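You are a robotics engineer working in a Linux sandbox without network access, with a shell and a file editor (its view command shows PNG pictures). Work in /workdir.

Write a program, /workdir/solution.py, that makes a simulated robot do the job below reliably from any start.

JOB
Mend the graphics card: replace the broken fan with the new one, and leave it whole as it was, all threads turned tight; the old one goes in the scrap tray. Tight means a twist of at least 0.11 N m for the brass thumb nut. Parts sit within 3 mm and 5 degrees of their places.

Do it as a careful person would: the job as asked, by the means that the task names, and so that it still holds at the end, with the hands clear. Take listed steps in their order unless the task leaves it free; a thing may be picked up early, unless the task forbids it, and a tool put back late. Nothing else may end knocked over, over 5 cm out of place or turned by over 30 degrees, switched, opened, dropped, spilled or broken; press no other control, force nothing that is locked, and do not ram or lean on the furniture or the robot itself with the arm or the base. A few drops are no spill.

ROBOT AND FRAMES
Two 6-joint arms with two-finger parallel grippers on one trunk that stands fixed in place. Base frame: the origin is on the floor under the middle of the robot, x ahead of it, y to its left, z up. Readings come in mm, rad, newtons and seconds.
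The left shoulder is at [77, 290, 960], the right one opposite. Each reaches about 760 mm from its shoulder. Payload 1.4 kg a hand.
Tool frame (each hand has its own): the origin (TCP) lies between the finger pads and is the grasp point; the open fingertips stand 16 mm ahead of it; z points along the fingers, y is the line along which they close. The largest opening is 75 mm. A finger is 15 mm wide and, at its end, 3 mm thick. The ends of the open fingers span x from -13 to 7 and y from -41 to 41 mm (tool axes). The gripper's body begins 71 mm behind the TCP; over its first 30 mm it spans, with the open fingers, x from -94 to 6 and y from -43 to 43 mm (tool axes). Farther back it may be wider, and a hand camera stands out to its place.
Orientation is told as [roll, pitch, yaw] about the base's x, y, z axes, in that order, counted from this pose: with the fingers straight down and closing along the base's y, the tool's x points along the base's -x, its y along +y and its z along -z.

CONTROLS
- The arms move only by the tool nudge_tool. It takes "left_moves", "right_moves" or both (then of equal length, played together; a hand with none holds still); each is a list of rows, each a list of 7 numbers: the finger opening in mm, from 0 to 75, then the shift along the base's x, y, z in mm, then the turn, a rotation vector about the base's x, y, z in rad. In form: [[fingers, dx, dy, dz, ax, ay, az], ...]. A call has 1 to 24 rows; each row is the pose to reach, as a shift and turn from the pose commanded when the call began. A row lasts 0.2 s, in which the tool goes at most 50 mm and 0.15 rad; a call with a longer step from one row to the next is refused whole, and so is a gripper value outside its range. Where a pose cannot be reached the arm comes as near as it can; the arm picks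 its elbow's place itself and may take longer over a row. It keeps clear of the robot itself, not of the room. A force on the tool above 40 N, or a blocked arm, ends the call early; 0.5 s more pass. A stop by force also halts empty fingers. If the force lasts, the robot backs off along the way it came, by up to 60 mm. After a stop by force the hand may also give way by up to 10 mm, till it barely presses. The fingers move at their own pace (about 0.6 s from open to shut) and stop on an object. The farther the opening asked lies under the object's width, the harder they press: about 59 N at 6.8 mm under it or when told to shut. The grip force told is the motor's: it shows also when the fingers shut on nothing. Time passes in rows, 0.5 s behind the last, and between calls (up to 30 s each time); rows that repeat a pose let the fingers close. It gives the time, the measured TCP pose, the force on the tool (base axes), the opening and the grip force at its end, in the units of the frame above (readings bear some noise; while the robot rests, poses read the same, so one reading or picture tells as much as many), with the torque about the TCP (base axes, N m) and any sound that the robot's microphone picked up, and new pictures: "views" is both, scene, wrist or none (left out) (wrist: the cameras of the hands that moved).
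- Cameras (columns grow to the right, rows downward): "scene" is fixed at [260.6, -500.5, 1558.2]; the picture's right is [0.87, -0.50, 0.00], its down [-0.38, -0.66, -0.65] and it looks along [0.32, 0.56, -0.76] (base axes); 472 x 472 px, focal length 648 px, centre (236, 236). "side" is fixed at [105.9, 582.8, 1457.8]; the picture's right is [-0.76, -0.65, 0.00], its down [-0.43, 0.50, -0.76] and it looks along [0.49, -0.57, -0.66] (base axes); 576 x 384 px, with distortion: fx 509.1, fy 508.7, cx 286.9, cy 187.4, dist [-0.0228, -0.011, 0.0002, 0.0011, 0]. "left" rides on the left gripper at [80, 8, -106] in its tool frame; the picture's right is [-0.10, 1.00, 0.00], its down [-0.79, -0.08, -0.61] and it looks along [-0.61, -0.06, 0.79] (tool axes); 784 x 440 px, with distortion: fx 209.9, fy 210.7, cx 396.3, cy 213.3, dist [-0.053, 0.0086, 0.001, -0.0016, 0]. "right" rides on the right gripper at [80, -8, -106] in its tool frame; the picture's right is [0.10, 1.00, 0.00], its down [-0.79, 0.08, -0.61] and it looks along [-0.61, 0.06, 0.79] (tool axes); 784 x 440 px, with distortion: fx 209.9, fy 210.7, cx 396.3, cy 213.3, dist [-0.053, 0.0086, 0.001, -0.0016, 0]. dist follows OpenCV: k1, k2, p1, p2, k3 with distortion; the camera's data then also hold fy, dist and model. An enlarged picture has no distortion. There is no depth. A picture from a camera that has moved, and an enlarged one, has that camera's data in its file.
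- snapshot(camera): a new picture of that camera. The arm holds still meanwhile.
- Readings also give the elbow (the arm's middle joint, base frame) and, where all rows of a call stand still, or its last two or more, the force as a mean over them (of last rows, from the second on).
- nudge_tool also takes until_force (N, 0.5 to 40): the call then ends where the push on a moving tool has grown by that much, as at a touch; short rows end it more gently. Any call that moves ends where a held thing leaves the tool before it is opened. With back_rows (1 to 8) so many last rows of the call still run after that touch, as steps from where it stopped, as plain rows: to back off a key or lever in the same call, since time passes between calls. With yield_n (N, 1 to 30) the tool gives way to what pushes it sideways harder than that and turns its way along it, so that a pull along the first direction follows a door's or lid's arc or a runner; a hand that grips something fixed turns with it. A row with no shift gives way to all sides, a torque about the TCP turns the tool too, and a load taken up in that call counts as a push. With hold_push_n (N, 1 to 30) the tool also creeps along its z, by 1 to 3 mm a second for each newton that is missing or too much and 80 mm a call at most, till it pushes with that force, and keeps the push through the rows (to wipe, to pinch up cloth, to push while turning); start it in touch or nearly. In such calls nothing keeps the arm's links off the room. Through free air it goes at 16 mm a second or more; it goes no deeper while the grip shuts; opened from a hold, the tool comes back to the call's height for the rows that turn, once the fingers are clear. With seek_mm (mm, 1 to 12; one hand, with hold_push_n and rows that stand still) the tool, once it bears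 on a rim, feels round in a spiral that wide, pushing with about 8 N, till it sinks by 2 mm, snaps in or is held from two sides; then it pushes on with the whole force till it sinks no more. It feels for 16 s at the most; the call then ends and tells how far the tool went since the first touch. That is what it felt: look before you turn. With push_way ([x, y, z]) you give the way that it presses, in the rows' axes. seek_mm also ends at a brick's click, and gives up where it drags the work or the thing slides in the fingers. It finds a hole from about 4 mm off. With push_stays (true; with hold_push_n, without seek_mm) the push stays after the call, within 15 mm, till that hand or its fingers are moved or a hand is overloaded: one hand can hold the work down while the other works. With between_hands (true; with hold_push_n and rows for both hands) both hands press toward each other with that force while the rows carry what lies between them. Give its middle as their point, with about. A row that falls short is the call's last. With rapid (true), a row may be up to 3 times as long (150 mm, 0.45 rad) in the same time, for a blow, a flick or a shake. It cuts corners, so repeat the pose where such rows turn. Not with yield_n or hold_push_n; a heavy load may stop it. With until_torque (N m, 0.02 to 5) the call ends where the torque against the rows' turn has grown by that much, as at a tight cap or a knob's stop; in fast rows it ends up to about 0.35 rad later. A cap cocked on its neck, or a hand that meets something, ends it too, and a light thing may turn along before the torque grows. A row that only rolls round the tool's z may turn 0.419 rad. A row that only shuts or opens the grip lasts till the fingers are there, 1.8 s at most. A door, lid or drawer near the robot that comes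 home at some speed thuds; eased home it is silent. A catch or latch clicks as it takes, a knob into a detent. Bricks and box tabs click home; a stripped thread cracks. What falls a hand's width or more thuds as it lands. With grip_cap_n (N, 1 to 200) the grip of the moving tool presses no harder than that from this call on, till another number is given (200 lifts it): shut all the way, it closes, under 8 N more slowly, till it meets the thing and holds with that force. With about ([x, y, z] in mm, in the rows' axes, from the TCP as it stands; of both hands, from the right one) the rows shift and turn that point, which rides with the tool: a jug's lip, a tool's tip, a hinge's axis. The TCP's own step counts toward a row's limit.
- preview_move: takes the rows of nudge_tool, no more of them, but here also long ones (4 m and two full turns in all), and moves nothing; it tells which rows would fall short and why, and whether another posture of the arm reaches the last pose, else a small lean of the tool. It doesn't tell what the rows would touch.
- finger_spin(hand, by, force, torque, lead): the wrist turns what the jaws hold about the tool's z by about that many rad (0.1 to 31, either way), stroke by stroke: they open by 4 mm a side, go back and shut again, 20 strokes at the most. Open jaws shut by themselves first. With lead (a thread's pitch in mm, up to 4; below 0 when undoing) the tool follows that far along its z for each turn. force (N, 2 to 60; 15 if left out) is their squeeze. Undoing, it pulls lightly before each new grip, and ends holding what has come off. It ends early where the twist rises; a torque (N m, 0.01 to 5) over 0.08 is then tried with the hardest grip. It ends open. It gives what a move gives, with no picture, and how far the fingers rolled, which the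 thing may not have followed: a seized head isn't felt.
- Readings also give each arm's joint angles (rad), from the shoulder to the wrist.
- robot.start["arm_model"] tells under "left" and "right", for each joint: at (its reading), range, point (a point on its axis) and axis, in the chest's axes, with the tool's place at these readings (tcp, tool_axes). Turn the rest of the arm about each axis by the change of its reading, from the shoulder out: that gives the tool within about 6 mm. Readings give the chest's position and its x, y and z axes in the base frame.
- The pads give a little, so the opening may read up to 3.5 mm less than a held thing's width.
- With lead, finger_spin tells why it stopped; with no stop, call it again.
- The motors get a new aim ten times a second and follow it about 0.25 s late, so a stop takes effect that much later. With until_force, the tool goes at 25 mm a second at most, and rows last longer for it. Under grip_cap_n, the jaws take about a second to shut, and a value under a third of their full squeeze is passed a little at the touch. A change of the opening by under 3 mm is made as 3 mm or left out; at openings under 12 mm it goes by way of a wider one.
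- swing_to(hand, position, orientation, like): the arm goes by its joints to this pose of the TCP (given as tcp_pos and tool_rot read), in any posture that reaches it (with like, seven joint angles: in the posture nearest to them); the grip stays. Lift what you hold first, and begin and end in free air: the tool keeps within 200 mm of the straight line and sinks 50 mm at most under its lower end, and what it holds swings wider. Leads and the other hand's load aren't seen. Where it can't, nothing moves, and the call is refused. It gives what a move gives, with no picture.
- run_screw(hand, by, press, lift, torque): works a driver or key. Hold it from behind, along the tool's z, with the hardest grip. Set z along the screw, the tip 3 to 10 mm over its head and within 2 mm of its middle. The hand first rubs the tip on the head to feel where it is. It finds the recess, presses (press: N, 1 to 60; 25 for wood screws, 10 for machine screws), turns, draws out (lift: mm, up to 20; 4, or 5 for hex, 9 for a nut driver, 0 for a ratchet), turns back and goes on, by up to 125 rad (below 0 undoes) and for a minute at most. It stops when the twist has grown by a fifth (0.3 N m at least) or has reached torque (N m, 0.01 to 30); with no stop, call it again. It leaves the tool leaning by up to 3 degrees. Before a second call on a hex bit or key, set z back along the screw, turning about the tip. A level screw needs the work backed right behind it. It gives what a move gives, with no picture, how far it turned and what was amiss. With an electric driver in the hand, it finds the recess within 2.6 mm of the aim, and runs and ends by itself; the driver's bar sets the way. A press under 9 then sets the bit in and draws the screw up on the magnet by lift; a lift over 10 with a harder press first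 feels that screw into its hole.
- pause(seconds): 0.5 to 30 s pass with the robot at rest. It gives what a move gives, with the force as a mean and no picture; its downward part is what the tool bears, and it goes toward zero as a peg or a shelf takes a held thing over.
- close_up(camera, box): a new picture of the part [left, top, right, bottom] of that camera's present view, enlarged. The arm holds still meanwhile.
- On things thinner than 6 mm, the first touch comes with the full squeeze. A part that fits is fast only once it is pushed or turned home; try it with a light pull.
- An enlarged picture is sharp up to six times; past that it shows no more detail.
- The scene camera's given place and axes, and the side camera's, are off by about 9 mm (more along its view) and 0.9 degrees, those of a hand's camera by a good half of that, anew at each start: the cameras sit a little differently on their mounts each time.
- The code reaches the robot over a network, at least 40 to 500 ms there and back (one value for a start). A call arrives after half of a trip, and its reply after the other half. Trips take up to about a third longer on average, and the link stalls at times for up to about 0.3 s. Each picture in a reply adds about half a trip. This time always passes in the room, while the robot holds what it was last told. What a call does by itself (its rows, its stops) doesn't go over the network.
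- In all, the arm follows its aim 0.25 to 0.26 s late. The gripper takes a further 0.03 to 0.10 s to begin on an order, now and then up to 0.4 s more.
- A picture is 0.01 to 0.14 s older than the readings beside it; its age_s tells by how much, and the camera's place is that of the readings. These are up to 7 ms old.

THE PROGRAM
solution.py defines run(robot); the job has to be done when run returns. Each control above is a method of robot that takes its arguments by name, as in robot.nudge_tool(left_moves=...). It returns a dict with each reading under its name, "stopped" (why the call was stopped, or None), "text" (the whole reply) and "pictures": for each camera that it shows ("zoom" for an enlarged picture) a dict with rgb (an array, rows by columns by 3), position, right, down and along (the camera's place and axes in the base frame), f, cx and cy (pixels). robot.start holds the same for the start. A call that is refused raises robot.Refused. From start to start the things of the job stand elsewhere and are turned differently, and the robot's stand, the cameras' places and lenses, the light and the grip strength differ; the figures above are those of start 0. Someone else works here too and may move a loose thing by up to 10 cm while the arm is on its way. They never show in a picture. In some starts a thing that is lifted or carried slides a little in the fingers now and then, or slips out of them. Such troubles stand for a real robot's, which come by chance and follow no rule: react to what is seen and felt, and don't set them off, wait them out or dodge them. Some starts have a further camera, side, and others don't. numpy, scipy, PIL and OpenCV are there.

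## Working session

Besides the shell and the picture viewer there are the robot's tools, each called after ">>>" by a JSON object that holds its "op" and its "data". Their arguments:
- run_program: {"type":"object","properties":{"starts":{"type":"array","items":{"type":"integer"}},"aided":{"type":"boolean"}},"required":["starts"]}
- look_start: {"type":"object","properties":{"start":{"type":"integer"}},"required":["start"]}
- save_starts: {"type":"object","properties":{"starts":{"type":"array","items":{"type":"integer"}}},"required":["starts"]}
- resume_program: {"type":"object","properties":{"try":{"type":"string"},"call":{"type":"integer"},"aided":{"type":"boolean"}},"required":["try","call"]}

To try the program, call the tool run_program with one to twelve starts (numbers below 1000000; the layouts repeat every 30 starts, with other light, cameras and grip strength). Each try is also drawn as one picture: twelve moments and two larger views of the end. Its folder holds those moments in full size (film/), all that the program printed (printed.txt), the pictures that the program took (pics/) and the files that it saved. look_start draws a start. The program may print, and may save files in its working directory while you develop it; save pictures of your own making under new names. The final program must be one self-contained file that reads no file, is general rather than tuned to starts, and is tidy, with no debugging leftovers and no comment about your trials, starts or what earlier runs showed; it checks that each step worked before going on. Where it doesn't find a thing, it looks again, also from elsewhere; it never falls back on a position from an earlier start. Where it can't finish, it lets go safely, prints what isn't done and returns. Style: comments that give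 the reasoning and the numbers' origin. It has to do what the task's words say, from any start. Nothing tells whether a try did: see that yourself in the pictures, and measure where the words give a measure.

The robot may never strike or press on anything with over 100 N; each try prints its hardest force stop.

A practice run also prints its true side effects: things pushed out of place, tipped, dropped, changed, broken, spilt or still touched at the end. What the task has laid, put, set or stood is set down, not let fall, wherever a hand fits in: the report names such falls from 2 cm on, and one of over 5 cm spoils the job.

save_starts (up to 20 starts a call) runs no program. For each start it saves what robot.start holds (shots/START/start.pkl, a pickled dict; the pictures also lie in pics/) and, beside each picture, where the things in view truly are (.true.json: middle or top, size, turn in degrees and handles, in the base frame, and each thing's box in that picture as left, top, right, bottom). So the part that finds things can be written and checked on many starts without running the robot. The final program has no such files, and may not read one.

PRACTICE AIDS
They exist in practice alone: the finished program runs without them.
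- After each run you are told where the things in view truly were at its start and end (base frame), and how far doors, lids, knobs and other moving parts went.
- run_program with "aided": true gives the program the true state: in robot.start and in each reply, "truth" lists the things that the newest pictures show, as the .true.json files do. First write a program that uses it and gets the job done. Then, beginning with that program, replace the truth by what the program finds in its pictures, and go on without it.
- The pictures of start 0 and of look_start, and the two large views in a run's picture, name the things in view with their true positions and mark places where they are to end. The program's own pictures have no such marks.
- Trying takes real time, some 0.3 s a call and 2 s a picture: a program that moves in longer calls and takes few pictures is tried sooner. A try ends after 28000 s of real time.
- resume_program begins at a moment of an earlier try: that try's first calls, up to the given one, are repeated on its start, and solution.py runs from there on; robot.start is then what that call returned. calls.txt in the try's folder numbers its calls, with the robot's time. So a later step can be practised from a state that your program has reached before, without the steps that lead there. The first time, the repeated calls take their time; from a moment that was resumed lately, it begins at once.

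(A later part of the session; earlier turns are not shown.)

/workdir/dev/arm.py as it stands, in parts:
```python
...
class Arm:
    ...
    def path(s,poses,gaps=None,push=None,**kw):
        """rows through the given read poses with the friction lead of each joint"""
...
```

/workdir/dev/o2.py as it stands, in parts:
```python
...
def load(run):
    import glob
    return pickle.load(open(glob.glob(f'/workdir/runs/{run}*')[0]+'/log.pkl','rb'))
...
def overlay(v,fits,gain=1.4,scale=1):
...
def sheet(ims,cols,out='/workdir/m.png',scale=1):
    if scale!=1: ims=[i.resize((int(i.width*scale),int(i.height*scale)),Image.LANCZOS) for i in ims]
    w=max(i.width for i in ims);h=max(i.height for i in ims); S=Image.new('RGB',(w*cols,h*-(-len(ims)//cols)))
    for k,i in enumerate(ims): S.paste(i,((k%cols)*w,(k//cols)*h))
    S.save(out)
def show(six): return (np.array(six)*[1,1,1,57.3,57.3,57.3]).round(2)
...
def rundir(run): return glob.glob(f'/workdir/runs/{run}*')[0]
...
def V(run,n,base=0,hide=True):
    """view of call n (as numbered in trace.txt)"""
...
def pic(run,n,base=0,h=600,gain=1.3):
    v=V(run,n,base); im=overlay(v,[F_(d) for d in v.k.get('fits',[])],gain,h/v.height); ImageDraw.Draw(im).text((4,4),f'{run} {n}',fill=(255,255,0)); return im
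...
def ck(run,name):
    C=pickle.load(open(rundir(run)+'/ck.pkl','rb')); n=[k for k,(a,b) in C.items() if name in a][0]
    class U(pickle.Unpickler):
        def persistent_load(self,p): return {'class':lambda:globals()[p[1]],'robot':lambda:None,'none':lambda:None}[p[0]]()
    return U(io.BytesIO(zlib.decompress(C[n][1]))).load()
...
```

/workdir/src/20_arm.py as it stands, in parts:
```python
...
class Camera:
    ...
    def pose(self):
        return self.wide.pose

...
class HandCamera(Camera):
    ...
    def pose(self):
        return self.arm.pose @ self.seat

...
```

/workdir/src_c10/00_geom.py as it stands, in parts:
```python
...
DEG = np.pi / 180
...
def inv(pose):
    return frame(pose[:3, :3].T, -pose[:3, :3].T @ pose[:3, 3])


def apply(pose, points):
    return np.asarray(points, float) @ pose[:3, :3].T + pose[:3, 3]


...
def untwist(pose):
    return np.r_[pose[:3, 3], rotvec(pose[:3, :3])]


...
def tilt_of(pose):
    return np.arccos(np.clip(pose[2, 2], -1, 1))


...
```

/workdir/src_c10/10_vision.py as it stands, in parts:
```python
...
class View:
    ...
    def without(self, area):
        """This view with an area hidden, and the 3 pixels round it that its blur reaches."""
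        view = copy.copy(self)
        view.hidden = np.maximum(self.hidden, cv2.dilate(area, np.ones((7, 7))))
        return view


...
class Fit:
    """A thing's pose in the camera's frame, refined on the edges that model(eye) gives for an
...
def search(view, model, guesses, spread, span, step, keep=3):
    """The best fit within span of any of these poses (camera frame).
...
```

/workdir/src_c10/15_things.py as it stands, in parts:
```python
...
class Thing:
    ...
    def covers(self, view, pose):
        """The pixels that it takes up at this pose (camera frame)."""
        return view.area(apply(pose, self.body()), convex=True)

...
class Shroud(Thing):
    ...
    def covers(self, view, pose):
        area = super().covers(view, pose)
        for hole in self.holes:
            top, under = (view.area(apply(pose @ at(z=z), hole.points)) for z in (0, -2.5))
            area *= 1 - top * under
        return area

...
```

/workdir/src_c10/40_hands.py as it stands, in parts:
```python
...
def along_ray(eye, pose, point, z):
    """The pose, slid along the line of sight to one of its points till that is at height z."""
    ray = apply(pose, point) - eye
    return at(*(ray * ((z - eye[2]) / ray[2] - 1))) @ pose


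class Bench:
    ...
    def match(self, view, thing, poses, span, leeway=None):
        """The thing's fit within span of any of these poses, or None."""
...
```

```bash
cd /workdir && cat > t17.py <<'P'
exec(open('dev/o2.py').read())
import re,os,multiprocessing as mp
def cases(run):
    out=[]; step=None; g=None; last=None
    for l in open(rundir(run)+'/trace.txt'):
        m=re.match(r'\[(\d+) \S+\] +(.*)',l)
        if not m: continue
        n,t=int(m[1]),m[2]
        if t.startswith('CHECKPOINT'): step=t[11:]; g=None
        if not step or not step.startswith('screw on'): continue
        if t.startswith('pick '): g=None; looks=[]
        if t.startswith('on card') and 'shroud' not in t[:20]:
            v=np.array(re.search(r'\[([^\]]*)\]',t)[1].split(),float); last=(n,v)
            if abs(abs(v[1])-19)<6 and v[2]<5: g=n
        if t.startswith('turned') and g: out.append((run,step,g,last[0],last[1])); g=None
    return out
def methods(card,v,p0):
    sp=(3,3,3,.03,.03,.03); s=card.shroud
    top=Fit(v,s.edges,p0@s.seat,sp,(6,4,3,2,2))
    b=Fit(v,card.round_shroud,top.pose,(0.6,0.6,0.01,1e-4,1e-4,0.5*DEG),(5,4,3,2,2))
    return dict(J=p0,S=top.pose@inv(s.seat),S0=top.pose,B=b.pose),top,b
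def one(run):
    rows=[]
    for run,step,g,f,logged in cases(run):
        Jb=ck(run,step); card=Jb.card; nut=card.nuts['bracket' in step]; R={}
        for n in (g,f):
            v=V(run,n); fn,fc=[x for x in v.k['fits'] if 'nut' in x['name']][-1],v.k['fits'][-1]
            v=v.without(nut.covers(v,fn['pose'])); R[n]=(*methods(card,v,fc['pose']),fn['pose'],v.k['X'],fc)
        row={}
        for m in R[g][0]:
            C,N,X=R[g][0][m],R[g][3],R[g][4]
            ing=X@C@along_ray(inv(C)[:3,3],inv(C)@N,nut.middle,8); depth=apply(ing,nut.middle)[2]
            C,N,X=R[f][0][m],R[f][3],R[f][4]
            inf=along_ray(X[:3,3],X@N,nut.middle,depth)
            row[m]=apply(inv(C@nut.seat)@inv(X)@inf,(0,0,-16))+[0,0,16]
        top,b,fc=R[f][1],R[f][2],R[f][5]
        rows.append((run,step[-7:],row,logged[:3],show(untwist(card.shroud.seat))[[0,1,5]],show(untwist(inv(b.pose)@top.pose))[[0,1,5]],fc['agreed'].sum()/fc['shown'].sum(),top.share,b.share,b.count))
    return rows
runs=sorted(os.path.basename(r) for p in ('033','035','036') for r in glob.glob(f'runs/{p}_*'))
with mp.Pool(6) as p: rows=sum(p.map(one,runs),[])
pickle.dump(rows,open('/tmp/rows.pkl','wb'))
for r in rows: print(r[0],r[1],*[f'{m} {x.round(1)}' for m,x in r[2].items()],'seat',r[4],r[5],'%.2f %.2f %.2f %d'%r[6:])
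for m in rows[0][2]:
    for e in ("d's end",'bracket'):
        a=np.array([r[2][m] for r in rows if r[1]==e]); print(m,e,len(a),'mean',a.mean(0),'sd',a.std(0),'rms',np.sqrt((a[:,:2]**2).sum(1).mean()).round(2),'max',np.hypot(*a[:,:2].T).max().round(2))
P
nproc; time python3 t17.py
```

```text
2
033_start138 d's end J [0.  0.1 4.6] S [0.1 0.2 4.5] S0 [-0.5 -0.5  4.5] B [0.1 0.2 4.5] seat [0.58 0.5  0.2 ] [0.57 0.45 0.2 ] 0.95 0.99 0.84 80
033_start138 bracket J [-0.2 -0.4  4.3] S [-0.3 -0.5  4.5] S0 [-0.9 -0.8  4.5] B [-0.2 -0.3  4.5] seat [0.58 0.5  0.2 ] [0.66 0.66 0.12] 0.91 0.94 0.83 87
033_start139 d's end J [-0.4  0.   5. ] S [-0.5  0.   5.1] S0 [-0.3 -0.7  5.1] B [-0.5  0.2  5.1] seat [-0.2   0.59  0.14] [-0.21  0.63  0.24] 0.97 0.96 0.99 87
033_start139 bracket J [-0.2 -0.2  4.6] S [-0.2 -0.2  4.6] S0 [ 0.  -0.7  4.6] B [0.1 0.  4.6] seat [-0.2   0.59  0.14] [ 0.09  0.3  -0.32] 0.80 0.96 0.66 73
033_start140 d's end J [0.4 0.1 4.5] S [0.4 0.  4.5] S0 [ 0.3 -0.3  4.5] B [-0.   0.3  4.5] seat [ 0.11 -0.11  0.38] [-0.32 -0.21  0.68] 0.93 0.99 1.00 92
033_start140 bracket J [-0.1 -0.6  3.3] S [-0.2 -1.1  4.5] S0 [-0.3 -0.6  4.5] B [-0.5 -0.1  4.5] seat [ 0.11 -0.11  0.38] [-0.23  0.54  0.03] 0.81 0.96 0.88 89
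033_start141 d's end J [ 0.2 -0.1  4.6] S [ 0.3 -0.1  4.4] S0 [ 1.  -0.5  4.4] B [0.3 0.1 4.4] seat [-0.74  0.27  0.12] [-0.74  0.32  0.22] 1.00 1.00 1.00 94
033_start141 bracket J [-0.1 -0.5  4.1] S [-0.2 -0.6  4.4] S0 [ 0.6 -0.7  4.4] B [-0.  -0.3  4.4] seat [-0.74  0.27  0.12] [-0.61  0.59  0.09] 0.92 0.96 0.94 95
033_start142 d's end J [-0.  -0.1  5.2] S [0.1 0.1 4.7] S0 [0.6 0.6 4.7] B [ 0.1 -0.1  4.7] seat [-0.43  0.04 -0.46] [-0.47 -0.11 -0.53] 0.97 1.00 0.90 85
033_start142 bracket J [-0.1 -0.3  4.6] S [-0.1 -0.2  4.5] S0 [ 0.3 -0.8  4.5] B [-0.2 -0.3  4.5] seat [-0.43  0.04 -0.46] [-0.48 -0.02 -0.41] 0.94 0.96 0.89 89
033_start143 d's end J [-0.1  0.2  5.1] S [0.1 0.4 4.5] S0 [-0.5 -0.6  4.5] B [-0.1  0.2  4.5] seat [0.53 0.33 0.58] [0.36 0.05 0.62] 0.94 0.99 1.00 92
033_start143 bracket J [-0.5 -0.7  4.1] S [-0.5 -0.9  4.3] S0 [-1.  -0.6  4.3] B [-0.5 -0.2  4.3] seat [0.53 0.33 0.58] [0.48 0.55 0.09] 0.91 0.95 0.89 90
033_start144 d's end J [ 0.  -0.2  5.1] S [0.4 0.  4.4] S0 [ 1.1 -0.7  4.4] B [0.2 0.2 4.4] seat [-0.71  0.74  0.01] [-0.84  0.61  0.23] 0.92 1.00 0.89 80
033_start144 bracket J [-0.2 -0.3  4.9] S [-0.2 -0.1  4.6] S0 [ 0.5 -0.8  4.6] B [-0.1 -0.3  4.6] seat [-0.71  0.74  0.01] [-0.55  0.52  0.  ] 0.96 0.96 0.97 97
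033_start145 d's end J [0.6 0.1 4.7] S [0.7 0.3 4.4] S0 [-0.2  0.7  4.4] B [0.7 0.1 4.4] seat [ 0.96 -0.67  0.2 ] [ 0.93 -0.72  0.15] 0.94 0.97 0.86 82
033_start145 bracket J [ 0.5 -0.2  1.5] S [ 0.2 -1.6  4.3] S0 [-0.7 -0.7  4.3] B [0.1 0.  4.3] seat [ 0.96 -0.67  0.2 ] [ 0.81  0.34 -0.29] 0.68 0.96 0.79 81
033_start146 d's end J [-0.5 -0.   5.4] S [-0.3  0.2  5. ] S0 [-0.   0.2  5. ] B [-0.3  0.1  5. ] seat [-0.27 -0.56  0.43] [-0.22 -0.63  0.47] 0.95 1.00 0.85 75
033_start146 bracket J [0.4 0.5 6.1] S [-0.5  0.1  7.5] S0 [-0.2  1.2  7.5] B [-0.3  1.6  7.5] seat [-0.27 -0.56  0.43] [-0.11  0.66  0.17] 0.71 0.93 0.89 88
033_start147 d's end J [-0.2 -0.2  5.1] S [-0.2 -0.2  5. ] S0 [ 0.8 -0.5  5. ] B [-0.3  0.   5. ] seat [-0.96  0.38 -0.09] [-1.07  0.29  0.16] 0.97 1.00 0.96 86
033_start147 bracket J [-0.4 -0.1  4. ] S [-0.5 -0.2  4.3] S0 [ 0.5 -0.7  4.3] B [-0.5 -0.3  4.3] seat [-0.96  0.38 -0.09] [-1.    0.62  0.15] 0.93 0.97 0.90 90
033_start148 d's end J [0.2 0.1 4.7] S [0.2 0.2 4.6] S0 [ 0.9 -0.6  4.6] B [0.2 0.1 4.6] seat [-0.69  0.66  0.1 ] [-0.78  0.56  0.13] 0.97 1.00 0.90 83
033_start148 bracket J [-0.3 -0.2  4.5] S [-0.4 -0.2  4.5] S0 [ 0.3 -0.7  4.5] B [-0.2 -0.3  4.5] seat [-0.69  0.66  0.1 ] [-0.57  0.63  0.16] 0.92 0.95 0.87 88
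033_start149 d's end J [-0.3 -0.3  4.5] S [-0.2 -0.3  4.7] S0 [ 0.2 -0.8  4.7] B [-0.3  0.1  4.7] seat [-0.42  0.39  0.05] [-0.59  0.59  0.24] 0.97 1.00 0.94 88
033_start149 bracket J [-0.5 -0.6  4.2] S [-0.6 -0.7  4.5] S0 [-0.2 -1.1  4.5] B [-0.4 -0.7  4.5] seat [-0.42  0.39  0.05] [-0.29  0.76  0.31] 0.89 0.96 0.87 90
035_start212 d's end J [ 0.3 -0.2  4.5] S [ 0.4 -0.3  4.7] S0 [ 1.  -0.7  4.7] B [0.3 0.  4.7] seat [-0.56  0.5  -0.06] [-0.67  0.63  0.07] 0.97 1.00 0.94 89
035_start212 bracket J [-0.1 -0.2  4.4] S [-0.1 -0.2  4.5] S0 [ 0.5 -0.8  4.5] B [-0.1 -0.2  4.5] seat [-0.56  0.5  -0.06] [-0.55  0.52 -0.02] 0.94 0.95 0.92 94
035_start214 d's end J [ 0.2 -0.3  4.7] S [ 0.3 -0.2  4.6] S0 [ 0.3 -0.4  4.6] B [ 0.2 -0.2  4.6] seat [ 0.03  0.36 -0.17] [-0.1   0.39 -0.12] 0.97 1.00 0.93 88
035_start214 bracket J [ 0.  -0.2  4.4] S [-0.  -0.4  4.8] S0 [-0.  -1.   4.8] B [-0.  -0.4  4.8] seat [ 0.03  0.36 -0.17] [0.01 0.66 0.05] 0.93 0.96 0.92 95
035_start218 d's end J [ 0.1 -0.2  4.8] S [ 0.2 -0.2  4.6] S0 [-0.1  0.2  4.6] B [-0.1 -0.3  4.6] seat [ 0.32 -0.43  0.04] [ 0.02 -0.4  -0.1 ] 0.93 0.96 0.96 91
035_start218 bracket J [ 1.5 -1.   3.2] S [ 0.7 -1.4  4.5] S0 [ 0.4 -0.9  4.5] B [ 0.4 -0.1  4.5] seat [ 0.32 -0.43  0.04] [ 0.02  0.67 -0.11] 0.74 0.94 0.98 103
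035_start220 d's end J [ 0.1 -0.   4.4] S [ 0.1 -0.1  4.7] S0 [ 0.2 -0.7  4.7] B [-0.1  0.   4.7] seat [-0.07  0.52  0.06] [-0.28  0.64  0.09] 0.99 1.00 1.00 94
035_start220 bracket J [-0.2 -0.4  4.6] S [-0.3 -0.5  4.7] S0 [-0.2 -0.9  4.7] B [-0.2 -0.3  4.7] seat [-0.07  0.52  0.06] [-0.04  0.58  0.01] 0.94 0.96 0.92 95
036_start150 d's end J [-0.4 -0.3  5.5] S [-0.2 -0.   4.9] S0 [ 0.7 -0.8  4.9] B [-0.3 -0.2  4.9] seat [-0.92  0.33  0.36] [-1.05  0.17  0.35] 1.00 1.00 1.00 91
036_start150 bracket J [-0.2 -0.9  4.7] S [-0.2 -0.9  4.5] S0 [ 0.7 -0.8  4.5] B [-0.4 -0.3  4.5] seat [-0.92  0.33  0.36] [-1.05  0.23 -0.29] 0.92 0.96 0.90 90
036_start151 d's end J [-0.8 -0.8  5.7] S [-0.  -0.3  4.3] S0 [0.1 0.1 4.3] B [ 0.  -0.   4.3] seat [-0.12 -0.71  0.34] [-0.04 -0.54  0.38] 0.95 0.99 0.86 81
036_start151 bracket J [ 0.7 -0.7  3.5] S [-0.8 -1.8  4.5] S0 [-0.7 -0.7  4.5] B [-0.5 -0.1  4.5] seat [-0.12 -0.71  0.34] [0.16 0.74 0.09] 0.64 0.95 0.88 87
036_start152 d's end J [-0.2 -0.4  5.5] S [ 0.2 -0.1  4.8] S0 [-0.2  0.   4.8] B [ 0.3 -0.1  4.8] seat [ 0.37  0.07 -0.19] [ 0.48  0.03 -0.13] 0.97 1.00 1.00 95
036_start152 bracket J [ 0.5 -0.9  5.2] S [-0.1 -0.6  4.5] S0 [-0.5 -0.9  4.5] B [ 0.  -0.3  4.5] seat [ 0.37  0.07 -0.19] [0.56 0.69 0.14] 0.88 0.97 0.94 99
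036_start153 d's end J [-0.1 -0.2  5.4] S [0.1 0.1 4.6] S0 [ 0.5 -0.4  4.6] B [-0.1  0.1  4.6] seat [-0.32  0.37  0.12] [-0.52  0.15  0.25] 0.92 0.99 0.94 88
036_start153 bracket J [ 0.2 -0.8  4.8] S [-0.2 -0.7  4.6] S0 [ 0.1 -0.9  4.6] B [-0.2 -0.3  4.6] seat [-0.32  0.37  0.12] [-0.35  0.65  0.02] 0.93 0.91 0.95 96
036_start154 d's end J [-0.2 -0.3  5. ] S [ 0.  -0.2  4.7] S0 [-0.1 -0.5  4.7] B [-0.1  0.1  4.7] seat [ 0.1   0.32 -0.05] [-0.04  0.4   0.12] 0.96 1.00 0.93 88
036_start154 bracket J [ 0.2 -0.7  5.1] S [-0.2 -0.4  4.6] S0 [-0.3 -0.8  4.6] B [-0.4 -0.2  4.6] seat [ 0.1   0.32 -0.05] [-0.08  0.71  0.13] 0.89 0.96 0.90 95
036_start155 d's end J [-0.7 -0.6  6.1] S [0.1 0.  4.7] S0 [-0.7  0.5  4.7] B [-0.1  0.   4.7] seat [ 0.81 -0.6   0.12] [ 0.64 -0.6   0.09] 0.98 1.00 0.95 90
036_start155 bracket J [ 1.2 -0.8  3.3] S [-0.5 -0.9  3.4] S0 [-1.3 -0.1  3.4] B [-1.   0.3  3.4] seat [ 0.81 -0.6   0.12] [0.37 0.72 0.25] 0.70 0.96 0.82 84
036_start156 d's end J [-0.  -0.2  5.3] S [0.3 0.  4.6] S0 [0.3 0.2 4.6] B [ 0.  -0.1  4.6] seat [ 0.02 -0.25  0.06] [-0.22 -0.46  0.15] 0.93 1.00 0.96 90
036_start156 bracket J [ 0.9 -1.3  4.5] S [-0.1 -1.2  4.4] S0 [-0.1 -0.9  4.4] B [-0.2 -0.4  4.4] seat [ 0.02 -0.25  0.06] [-0.08  0.43 -0.01] 0.78 0.93 0.93 95
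036_start157 d's end J [-0.5 -0.3  5.3] S [-0.4 -0.2  5. ] S0 [-0.7 -0.7  5. ] B [-0.5  0.1  5. ] seat [0.35 0.4  0.14] [0.24 0.29 0.41] 0.92 0.99 0.80 70
036_start157 bracket J [-0.1 -0.9  5.1] S [-0.4 -0.7  4.7] S0 [-0.7 -1.   4.7] B [-0.4 -0.4  4.7] seat [0.35 0.4  0.14] [ 0.36  0.53 -0.02] 0.92 0.94 0.83 82
036_start158 d's end J [-0.1 -0.5  5.5] S [ 0.3 -0.2  4.7] S0 [-0.2 -0.3  4.7] B [ 0.2 -0.2  4.7] seat [ 0.49 -0.24  0.28] [ 0.39 -0.35  0.39] 0.97 0.98 0.97 92
036_start159 d's end J [-0.1 -0.2  5.3] S [0.1 0.1 4.7] S0 [0.8 0.8 4.7] B [-0.  -0.   4.7] seat [-0.74 -0.55 -0.11] [-0.84 -0.8   0.01] 0.93 0.98 0.88 83
036_start160 d's end J [-0.3 -0.4  5.5] S [-0.  -0.3  5. ] S0 [-0.1 -0.9  5. ] B [-0.2 -0.1  5. ] seat [0.09 0.59 0.07] [-0.05  0.64  0.14] 1.00 1.00 1.00 89
036_start160 bracket J [ 0.  -0.5  4.9] S [-0.1 -0.3  4.7] S0 [-0.2 -0.9  4.7] B [-0.2 -0.5  4.7] seat [0.09 0.59 0.07] [0.05 0.63 0.23] 0.93 0.95 0.92 92
036_start161 d's end J [ 0.1 -0.   5.1] S [0.2 0.1 4.7] S0 [-0.  -0.5  4.7] B [-0.1  0.   4.7] seat [0.26 0.36 0.19] [-0.06  0.21  0.25] 0.95 1.00 0.99 90
036_start161 bracket J [ 0.3 -0.8  5.2] S [-0.  -0.7  4.6] S0 [-0.3 -0.8  4.6] B [-0.2 -0.2  4.6] seat [0.26 0.36 0.19] [0.09 0.65 0.03] 0.95 0.96 0.96 96
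J d's end 28 mean [-0.09 -0.19  5.08] sd [0.31 0.23 0.42] rms 0.44 max 1.14
J bracket 26 mean [ 0.13 -0.53  4.35] sd [0.5  0.36 0.86] rms 0.83 max 1.8
S d's end 28 mean [ 0.1  -0.03  4.69] sd [0.26 0.19 0.2 ] rms 0.34 max 0.76
S bracket 26 mean [-0.22 -0.66  4.6 ] sd [0.28 0.47 0.63] rms 0.88 max 2.0
S0 d's end 28 mean [ 0.18 -0.28  4.69] sd [0.52 0.49 0.2 ] rms 0.79 max 1.28
S0 bracket 26 mean [-0.14 -0.7   4.6 ] sd [0.52 0.41 0.63] rms 0.98 max 1.35
B d's end 28 mean [-0.02  0.02  4.69] sd [0.25 0.14 0.2 ] rms 0.29 max 0.69
B bracket 26 mean [-0.23 -0.17  4.6 ] sd [0.27 0.4  0.63] rms 0.56 max 1.65
real	0m3.972s
user	0m5.962s
sys	0m0.640s
```

```bash
cd /workdir && cat > t18.py <<'P'
exec(open('dev/o2.py').read())
import re,os,multiprocessing as mp
def one(run):
    rows=[]; step=None; L=load(run); looks={}
    for l in open(rundir(run)+'/trace.txt'):
        m=re.match(r'\[(\d+) \S+\] +(.*)',l)
        if not m: continue
        n,t=int(m[1]),m[2]
        if t.startswith('CHECKPOINT'): step=t[11:]
        if 'thumb nut' not in step: continue
        if t.startswith('fit card span 7.5') and 'FAIL' not in t: lastfit=n
        if t.startswith('rise pred'): looks.setdefault(step,[]).append((lastfit,float(t.split()[2])))
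    for step,ns in looks.items():
        Jb=ck(run,step); card=Jb.card; nut=card.nuts['bracket' in step]; s=card.shroud
        for n,rise in ns[1::3]:
            v0=V(run,n); p0=v0.k['fits'][-1]['pose']
            v=v0.without(nut.covers(v0,p0@nut.seat))
            top=Fit(v,s.edges,p0@s.seat,(3,3,3,.03,.03,.03),(6,4,3,2,2))
            b=Fit(v,card.round_shroud,top.pose,(0.6,0.6,0.01,1e-4,1e-4,0.5*DEG),(5,4,3,2,2))
            d=lambda p:(inv(p0@nut.seat)@p@nut.seat)[:3,3]
            tilt=lambda p:tilt_of(v.pose@p)/DEG
            rows.append((step[:5]+step[-7:],*d(b.pose),tilt(p0),tilt(b.pose),top.count,top.share,b.count,b.share,*show(untwist(inv(b.pose)@top.pose))[[0,1,5]],run,n))
    return rows
runs=sorted(os.path.basename(r) for p in ('033','036') for r in glob.glob(f'runs/{p}_*'))
with mp.Pool(2) as p: rows=sum(p.map(one,runs),[])
print('dx dy dz tiltJ tiltB topn topshare bn bshare seatx seaty seatyaw')
for k in sorted({r[0] for r in rows}):
    a=np.array([r[1:-2] for r in rows if r[0]==k]); print(k,len(a)); print(' mean',a.mean(0)); print(' sd  ',a.std(0)); print(' min ',a.min(0)); print(' max ',a.max(0))
for r in sorted(rows,key=lambda r:-np.linalg.norm(r[1:4]))[:12]: print(r[0],np.array(r[1:-2]),r[-2:])
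P
time python3 t18.py
```

```text
dx dy dz tiltJ tiltB topn topshare bn bshare seatx seaty seatyaw
screwbracket 66
 mean [  0.09  -0.73   0.45   0.8    0.51 212.56   0.99  67.59   0.83  -0.14   0.61  -0.05]
 sd   [ 0.25  0.71  0.74  0.73  0.24 19.27  0.02 15.78  0.1   0.48  0.31  0.21]
 min  [ -0.35  -2.54  -0.58   0.11   0.06 167.     0.95  41.     0.61  -1.18  -0.17  -0.69]
 max  [  1.02   0.54   2.46   3.     0.93 245.     1.    96.     1.     0.74   0.99   0.58]
screwd's end 72
 mean [ -0.05  -0.05  -0.1    0.58   0.51 146.     0.99  71.29   0.85  -0.08   0.1    0.12]
 sd   [ 0.29  0.44  0.47  0.55  0.53 31.32  0.03 15.08  0.1   0.52  0.45  0.22]
 min  [-1.41 -1.09 -2.03  0.07  0.1  76.    0.86 36.    0.62 -0.99 -1.08 -0.6 ]
 max  [  0.22   1.17   1.13   3.49   3.44 192.     1.   113.     1.     1.09   1.01   0.64]
take bracket 72
 mean [ -0.08  -0.3    0.19   0.58   0.29 145.64   1.    59.89   0.88  -0.04   0.04  -0.14]
 sd   [ 0.31  0.46  0.48  0.5   0.22 37.24  0.01 10.55  0.1   0.25  0.34  0.23]
 min  [-0.82 -1.7  -0.96  0.03  0.02 86.    0.98 44.    0.57 -0.66 -0.68 -0.62]
 max  [  0.76   0.28   1.4    2.32   0.9  234.     1.    91.     1.     0.64   0.88   0.2 ]
take d's end 72
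 mean [ -0.01   0.04  -0.03   0.25   0.43 214.6    0.97  69.42   0.91   0.    -0.18   0.12]
 sd   [ 0.13  0.48  0.17  0.15  0.48 12.71  0.03 13.99  0.1   0.14  0.14  0.28]
 min  [ -0.45  -0.5   -0.63   0.02   0.04 180.     0.82  51.     0.61  -0.23  -0.57  -0.86]
 max  [  0.25   2.09   0.28   0.77   2.58 239.     1.    98.     1.     0.45   0.07   0.54]
screwbracket [  0.4   -1.96   2.35   2.48   0.43 199.     0.99  53.     0.83  -0.2    0.81   0.1 ] ('033_start146', 420)
screwbracket [  1.02  -2.29   1.77   2.68   0.24 207.     1.    47.     0.71   0.33   0.95  -0.02] ('036_start155', 578)
screwbracket [  0.29  -1.79   2.46   2.37   0.45 209.     1.    54.     0.83  -0.12   0.8    0.05] ('033_start146', 457)
screwbracket [  0.28  -1.83   2.37   2.47   0.4  202.     0.99  51.     0.8   -0.11   0.77   0.04] ('033_start146', 439)
screwbracket [  0.96  -2.25   1.71   2.63   0.25 206.     0.99  50.     0.76   0.33   0.93  -0.02] ('036_start155', 622)
screwbracket [  0.56  -2.54   1.26   3.     0.12 207.     0.99  51.     0.77   0.26   0.9    0.01] ('036_start155', 598)
screwd's end [-1.13 -0.61 -2.03  1.81  0.87 95.    0.95 45.    0.75 -0.21 -1.02  0.05] ('036_start151', 291)
take d's end [ -0.32   2.09  -0.61   0.63   2.58 202.     0.83  54.     0.61  -0.17  -0.54  -0.76] ('036_start151', 56)
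take d's end [ -0.24   2.    -0.63   0.65   2.38 199.     0.84  56.     0.64  -0.15  -0.43  -0.86] ('036_start151', 39)
screwbracket [  0.4   -0.44   2.02   0.56   0.83 210.     1.    57.     0.84  -0.18   0.61  -0.05] ('033_start140', 481)
screwbracket [  0.35  -0.41   1.97   0.56   0.71 209.     1.    59.     0.88  -0.14   0.61  -0.03] ('033_start140', 500)
take d's end [  0.07   1.91  -0.63   0.63   2.37 198.     0.82  58.     0.66  -0.19  -0.57  -0.61] ('036_start151', 72)
real	0m8.779s
user	0m14.551s
sys	0m0.929s
```

```bash
cd /workdir && for R in "(3,2,2)" "(4,3,2,2)" "(2,2,2,2,2)"; do echo "=== $R"; sed "s/(6,4,3,2,2)/$R/" t18.py > /tmp/t18b.py; python3 /tmp/t18b.py | grep -v "^ sd" | head -24; sed "s/(6,4,3,2,2)/$R/" t17.py > /tmp/t17b.py; python3 /tmp/t17b.py | tail -2; done
```

```text
=== (3,2,2)
dx dy dz tiltJ tiltB topn topshare bn bshare seatx seaty seatyaw
screwbracket 66
 mean [  0.09  -0.73   0.45   0.8    0.51 212.53   0.99  67.64   0.84  -0.14   0.61  -0.05]
 min  [ -0.34  -2.54  -0.57   0.11   0.06 167.     0.95  41.     0.61  -1.18  -0.17  -0.68]
 max  [  1.01   0.52   2.45   3.     0.94 245.     1.    96.     1.     0.74   1.     0.59]
screwd's end 72
 mean [ -0.04  -0.03  -0.07   0.58   0.53 146.5    0.99  71.43   0.85  -0.06   0.11   0.12]
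 min  [-1.39 -1.06 -1.93  0.07  0.1  76.    0.86 37.    0.56 -0.98 -1.07 -0.6 ]
 max  [  0.22   1.17   1.13   3.49   3.44 192.     1.   113.     1.     1.08   1.01   0.63]
take bracket 72
 mean [ -0.08  -0.3    0.2    0.58   0.29 145.68   1.    59.79   0.88  -0.04   0.05  -0.14]
 min  [-0.82 -1.72 -1.01  0.03  0.02 86.    0.98 43.    0.57 -0.65 -0.67 -0.66]
 max  [  0.78   0.28   1.4    2.32   0.88 234.     1.    91.     1.     0.68   0.9    0.21]
take d's end 72
 mean [ -0.01   0.04  -0.02   0.25   0.43 214.61   0.97  69.51   0.91  -0.    -0.18   0.12]
 min  [ -0.44  -0.51  -0.63   0.02   0.05 180.     0.83  51.     0.65  -0.24  -0.57  -0.82]
 max  [  0.25   2.07   0.28   0.77   2.51 239.     1.    98.     1.     0.45   0.08   0.54]
screwbracket [  0.4   -1.95   2.35   2.48   0.42 199.     0.99  56.     0.88  -0.2    0.81   0.1 ] ('033_start146', 420)
screwbracket [  1.01  -2.28   1.77   2.68   0.23 206.     1.    46.     0.7    0.33   0.94  -0.02] ('036_start155', 578)
screwbracket [  0.28  -1.81   2.45   2.37   0.45 209.     1.    54.     0.83  -0.12   0.8    0.04] ('033_start146', 457)
screwbracket [  0.28  -1.83   2.38   2.47   0.4  203.     1.    51.     0.8   -0.1    0.77   0.04] ('033_start146', 439)
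screwbracket [  0.97  -2.26   1.71   2.63   0.25 206.     0.99  49.     0.74   0.32   0.94  -0.01] ('036_start155', 622)
screwbracket [  0.55  -2.54   1.25   3.     0.11 207.     0.99  50.     0.76   0.26   0.9    0.01] ('036_start155', 598)
take d's end [ -0.32   2.07  -0.57   0.63   2.51 202.     0.83  57.     0.65  -0.17  -0.54  -0.77] ('036_start151', 56)
B d's end 28 mean [-0.02  0.02  4.69] sd [0.25 0.14 0.2 ] rms 0.29 max 0.69
B bracket 26 mean [-0.23 -0.18  4.6 ] sd [0.27 0.4  0.63] rms 0.56 max 1.63
=== (4,3,2,2)
dx dy dz tiltJ tiltB topn topshare bn bshare seatx seaty seatyaw
screwbracket 66
 mean [  0.09  -0.73   0.45   0.8    0.51 212.5    0.99  67.64   0.84  -0.14   0.61  -0.05]
 min  [ -0.34  -2.54  -0.57   0.11   0.06 167.     0.95  41.     0.61  -1.18  -0.17  -0.68]
 max  [  1.04   0.54   2.46   3.     0.94 245.     1.    96.     1.     0.74   1.     0.58]
screwd's end 72
 mean [ -0.05  -0.05  -0.1    0.58   0.51 146.03   0.99  71.35   0.85  -0.07   0.1    0.12]
 min  [-1.39 -1.09 -1.99  0.07  0.1  76.    0.86 36.    0.62 -0.97 -1.08 -0.6 ]
 max  [  0.23   1.15   1.13   3.49   3.45 192.     1.   113.     1.     1.08   1.01   0.64]
take bracket 72
 mean [ -0.08  -0.3    0.19   0.58   0.29 145.67   1.    59.9    0.88  -0.04   0.04  -0.14]
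 min  [-0.82 -1.71 -0.97  0.03  0.01 86.    0.98 44.    0.57 -0.66 -0.67 -0.66]
 max  [  0.77   0.29   1.4    2.32   0.87 234.     1.    91.     1.     0.54   0.88   0.2 ]
take d's end 72
 mean [ -0.01   0.04  -0.03   0.25   0.43 214.68   0.97  69.47   0.91   0.    -0.18   0.12]
 min  [ -0.45  -0.5   -0.64   0.02   0.04 180.     0.83  51.     0.65  -0.23  -0.56  -0.83]
 max  [  0.25   2.09   0.28   0.77   2.53 239.     1.    98.     1.     0.45   0.08   0.54]
screwbracket [  0.39  -1.96   2.34   2.48   0.43 199.     0.99  55.     0.86  -0.2    0.81   0.09] ('033_start146', 420)
screwbracket [  1.04  -2.29   1.77   2.68   0.24 207.     1.    47.     0.71   0.31   0.95  -0.02] ('036_start155', 578)
screwbracket [  0.28  -1.79   2.46   2.37   0.45 209.     1.    54.     0.83  -0.11   0.8    0.05] ('033_start146', 457)
screwbracket [  0.28  -1.83   2.38   2.47   0.4  201.     0.99  51.     0.8   -0.11   0.77   0.04] ('033_start146', 439)
screwbracket [  0.97  -2.24   1.71   2.63   0.25 205.     0.99  49.     0.74   0.32   0.93  -0.01] ('036_start155', 622)
screwbracket [  0.56  -2.54   1.25   3.     0.12 207.     0.99  50.     0.76   0.25   0.9    0.01] ('036_start155', 598)
screwd's end [-1.12 -0.61 -1.99  1.81  0.86 95.    0.95 45.    0.75 -0.21 -1.    0.05] ('036_start151', 291)
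B d's end 28 mean [-0.02  0.02  4.69] sd [0.25 0.14 0.2 ] rms 0.29 max 0.7
B bracket 26 mean [-0.23 -0.17  4.6 ] sd [0.27 0.4  0.63] rms 0.56 max 1.65
=== (2,2,2,2,2)
dx dy dz tiltJ tiltB topn topshare bn bshare seatx seaty seatyaw
screwbracket 66
 mean [  0.09  -0.73   0.45   0.8    0.51 212.61   0.99  67.71   0.84  -0.14   0.61  -0.05]
 min  [ -0.35  -2.54  -0.57   0.11   0.06 167.     0.95  41.     0.61  -1.18  -0.17  -0.69]
 max  [  1.02   0.54   2.45   3.     0.93 246.     1.    96.     1.     0.74   1.     0.59]
screwd's end 72
 mean [ -0.04  -0.03  -0.08   0.58   0.53 146.51   0.99  71.35   0.85  -0.06   0.11   0.12]
 min  [-1.41 -1.08 -1.95  0.07  0.1  76.    0.86 35.    0.56 -0.96 -1.08 -0.6 ]
 max  [  0.24   1.19   1.13   3.49   3.48 192.     1.   113.     1.     1.1    1.03   0.64]
take bracket 72
 mean [ -0.08  -0.3    0.19   0.58   0.3  145.69   1.    59.75   0.88  -0.04   0.04  -0.14]
 min  [-0.82 -1.7  -0.98  0.03  0.01 86.    0.98 43.    0.57 -0.64 -0.68 -0.68]
 max  [  0.78   0.29   1.4    2.32   0.96 234.     1.    91.     1.     0.63   0.88   0.2 ]
take d's end 72
 mean [ -0.01   0.04  -0.03   0.25   0.43 214.67   0.97  69.58   0.91   0.    -0.18   0.12]
 min  [ -0.44  -0.49  -0.69   0.02   0.05 180.     0.82  51.     0.62  -0.24  -0.56  -0.86]
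 max  [  0.25   2.05   0.28   0.77   2.65 239.     1.    98.     1.     0.45   0.07   0.54]
screwbracket [  0.41  -1.96   2.35   2.48   0.42 199.     0.99  55.     0.86  -0.2    0.81   0.1 ] ('033_start146', 420)
screwbracket [  1.02  -2.29   1.77   2.68   0.24 205.     0.99  47.     0.71   0.32   0.95  -0.02] ('036_start155', 578)
screwbracket [  0.28  -1.8    2.45   2.37   0.46 209.     1.    54.     0.83  -0.12   0.8    0.05] ('033_start146', 457)
screwbracket [  0.28  -1.83   2.38   2.47   0.4  202.     0.99  51.     0.8   -0.11   0.77   0.04] ('033_start146', 439)
screwbracket [  0.98  -2.24   1.72   2.63   0.24 206.     0.99  49.     0.74   0.31   0.93  -0.01] ('036_start155', 622)
screwbracket [  0.57  -2.54   1.25   3.     0.12 207.     0.99  50.     0.76   0.25   0.91   0.02] ('036_start155', 598)
take d's end [ -0.31   2.05  -0.65   0.63   2.65 200.     0.82  57.     0.65  -0.15  -0.52  -0.73] ('036_start151', 56)
B d's end 28 mean [-0.02  0.02  4.69] sd [0.25 0.14 0.2 ] rms 0.29 max 0.69
B bracket 26 mean [-0.24 -0.18  4.6 ] sd [0.27 0.4  0.63] rms 0.57 max 1.63
```

```bash
cd /workdir && cat > t19.py <<'P'
exec(open('dev/o2.py').read())
ims=[]
for run,n,step in (('036_start151',56,"take off the thumb nut at"),('036_start151',291,"screw on the thumb nut at")):
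    Jb=ck(run,step); card=Jb.card; nut=card.nuts[0]; s=card.shroud
    v0=V(run,n); p0=v0.k['fits'][-1]['pose']; v=v0.without(nut.covers(v0,p0@nut.seat))
    top=Fit(v,s.edges,p0@s.seat,(3,3,3,.03,.03,.03),(3,2,2))
    ims+= [pic(run,n,h=540,gain=1.1),overlay(v,[top],1.1,540/v.height)]
sheet(ims,2)
P
python3 t19.py
```

```text
(no output)
```

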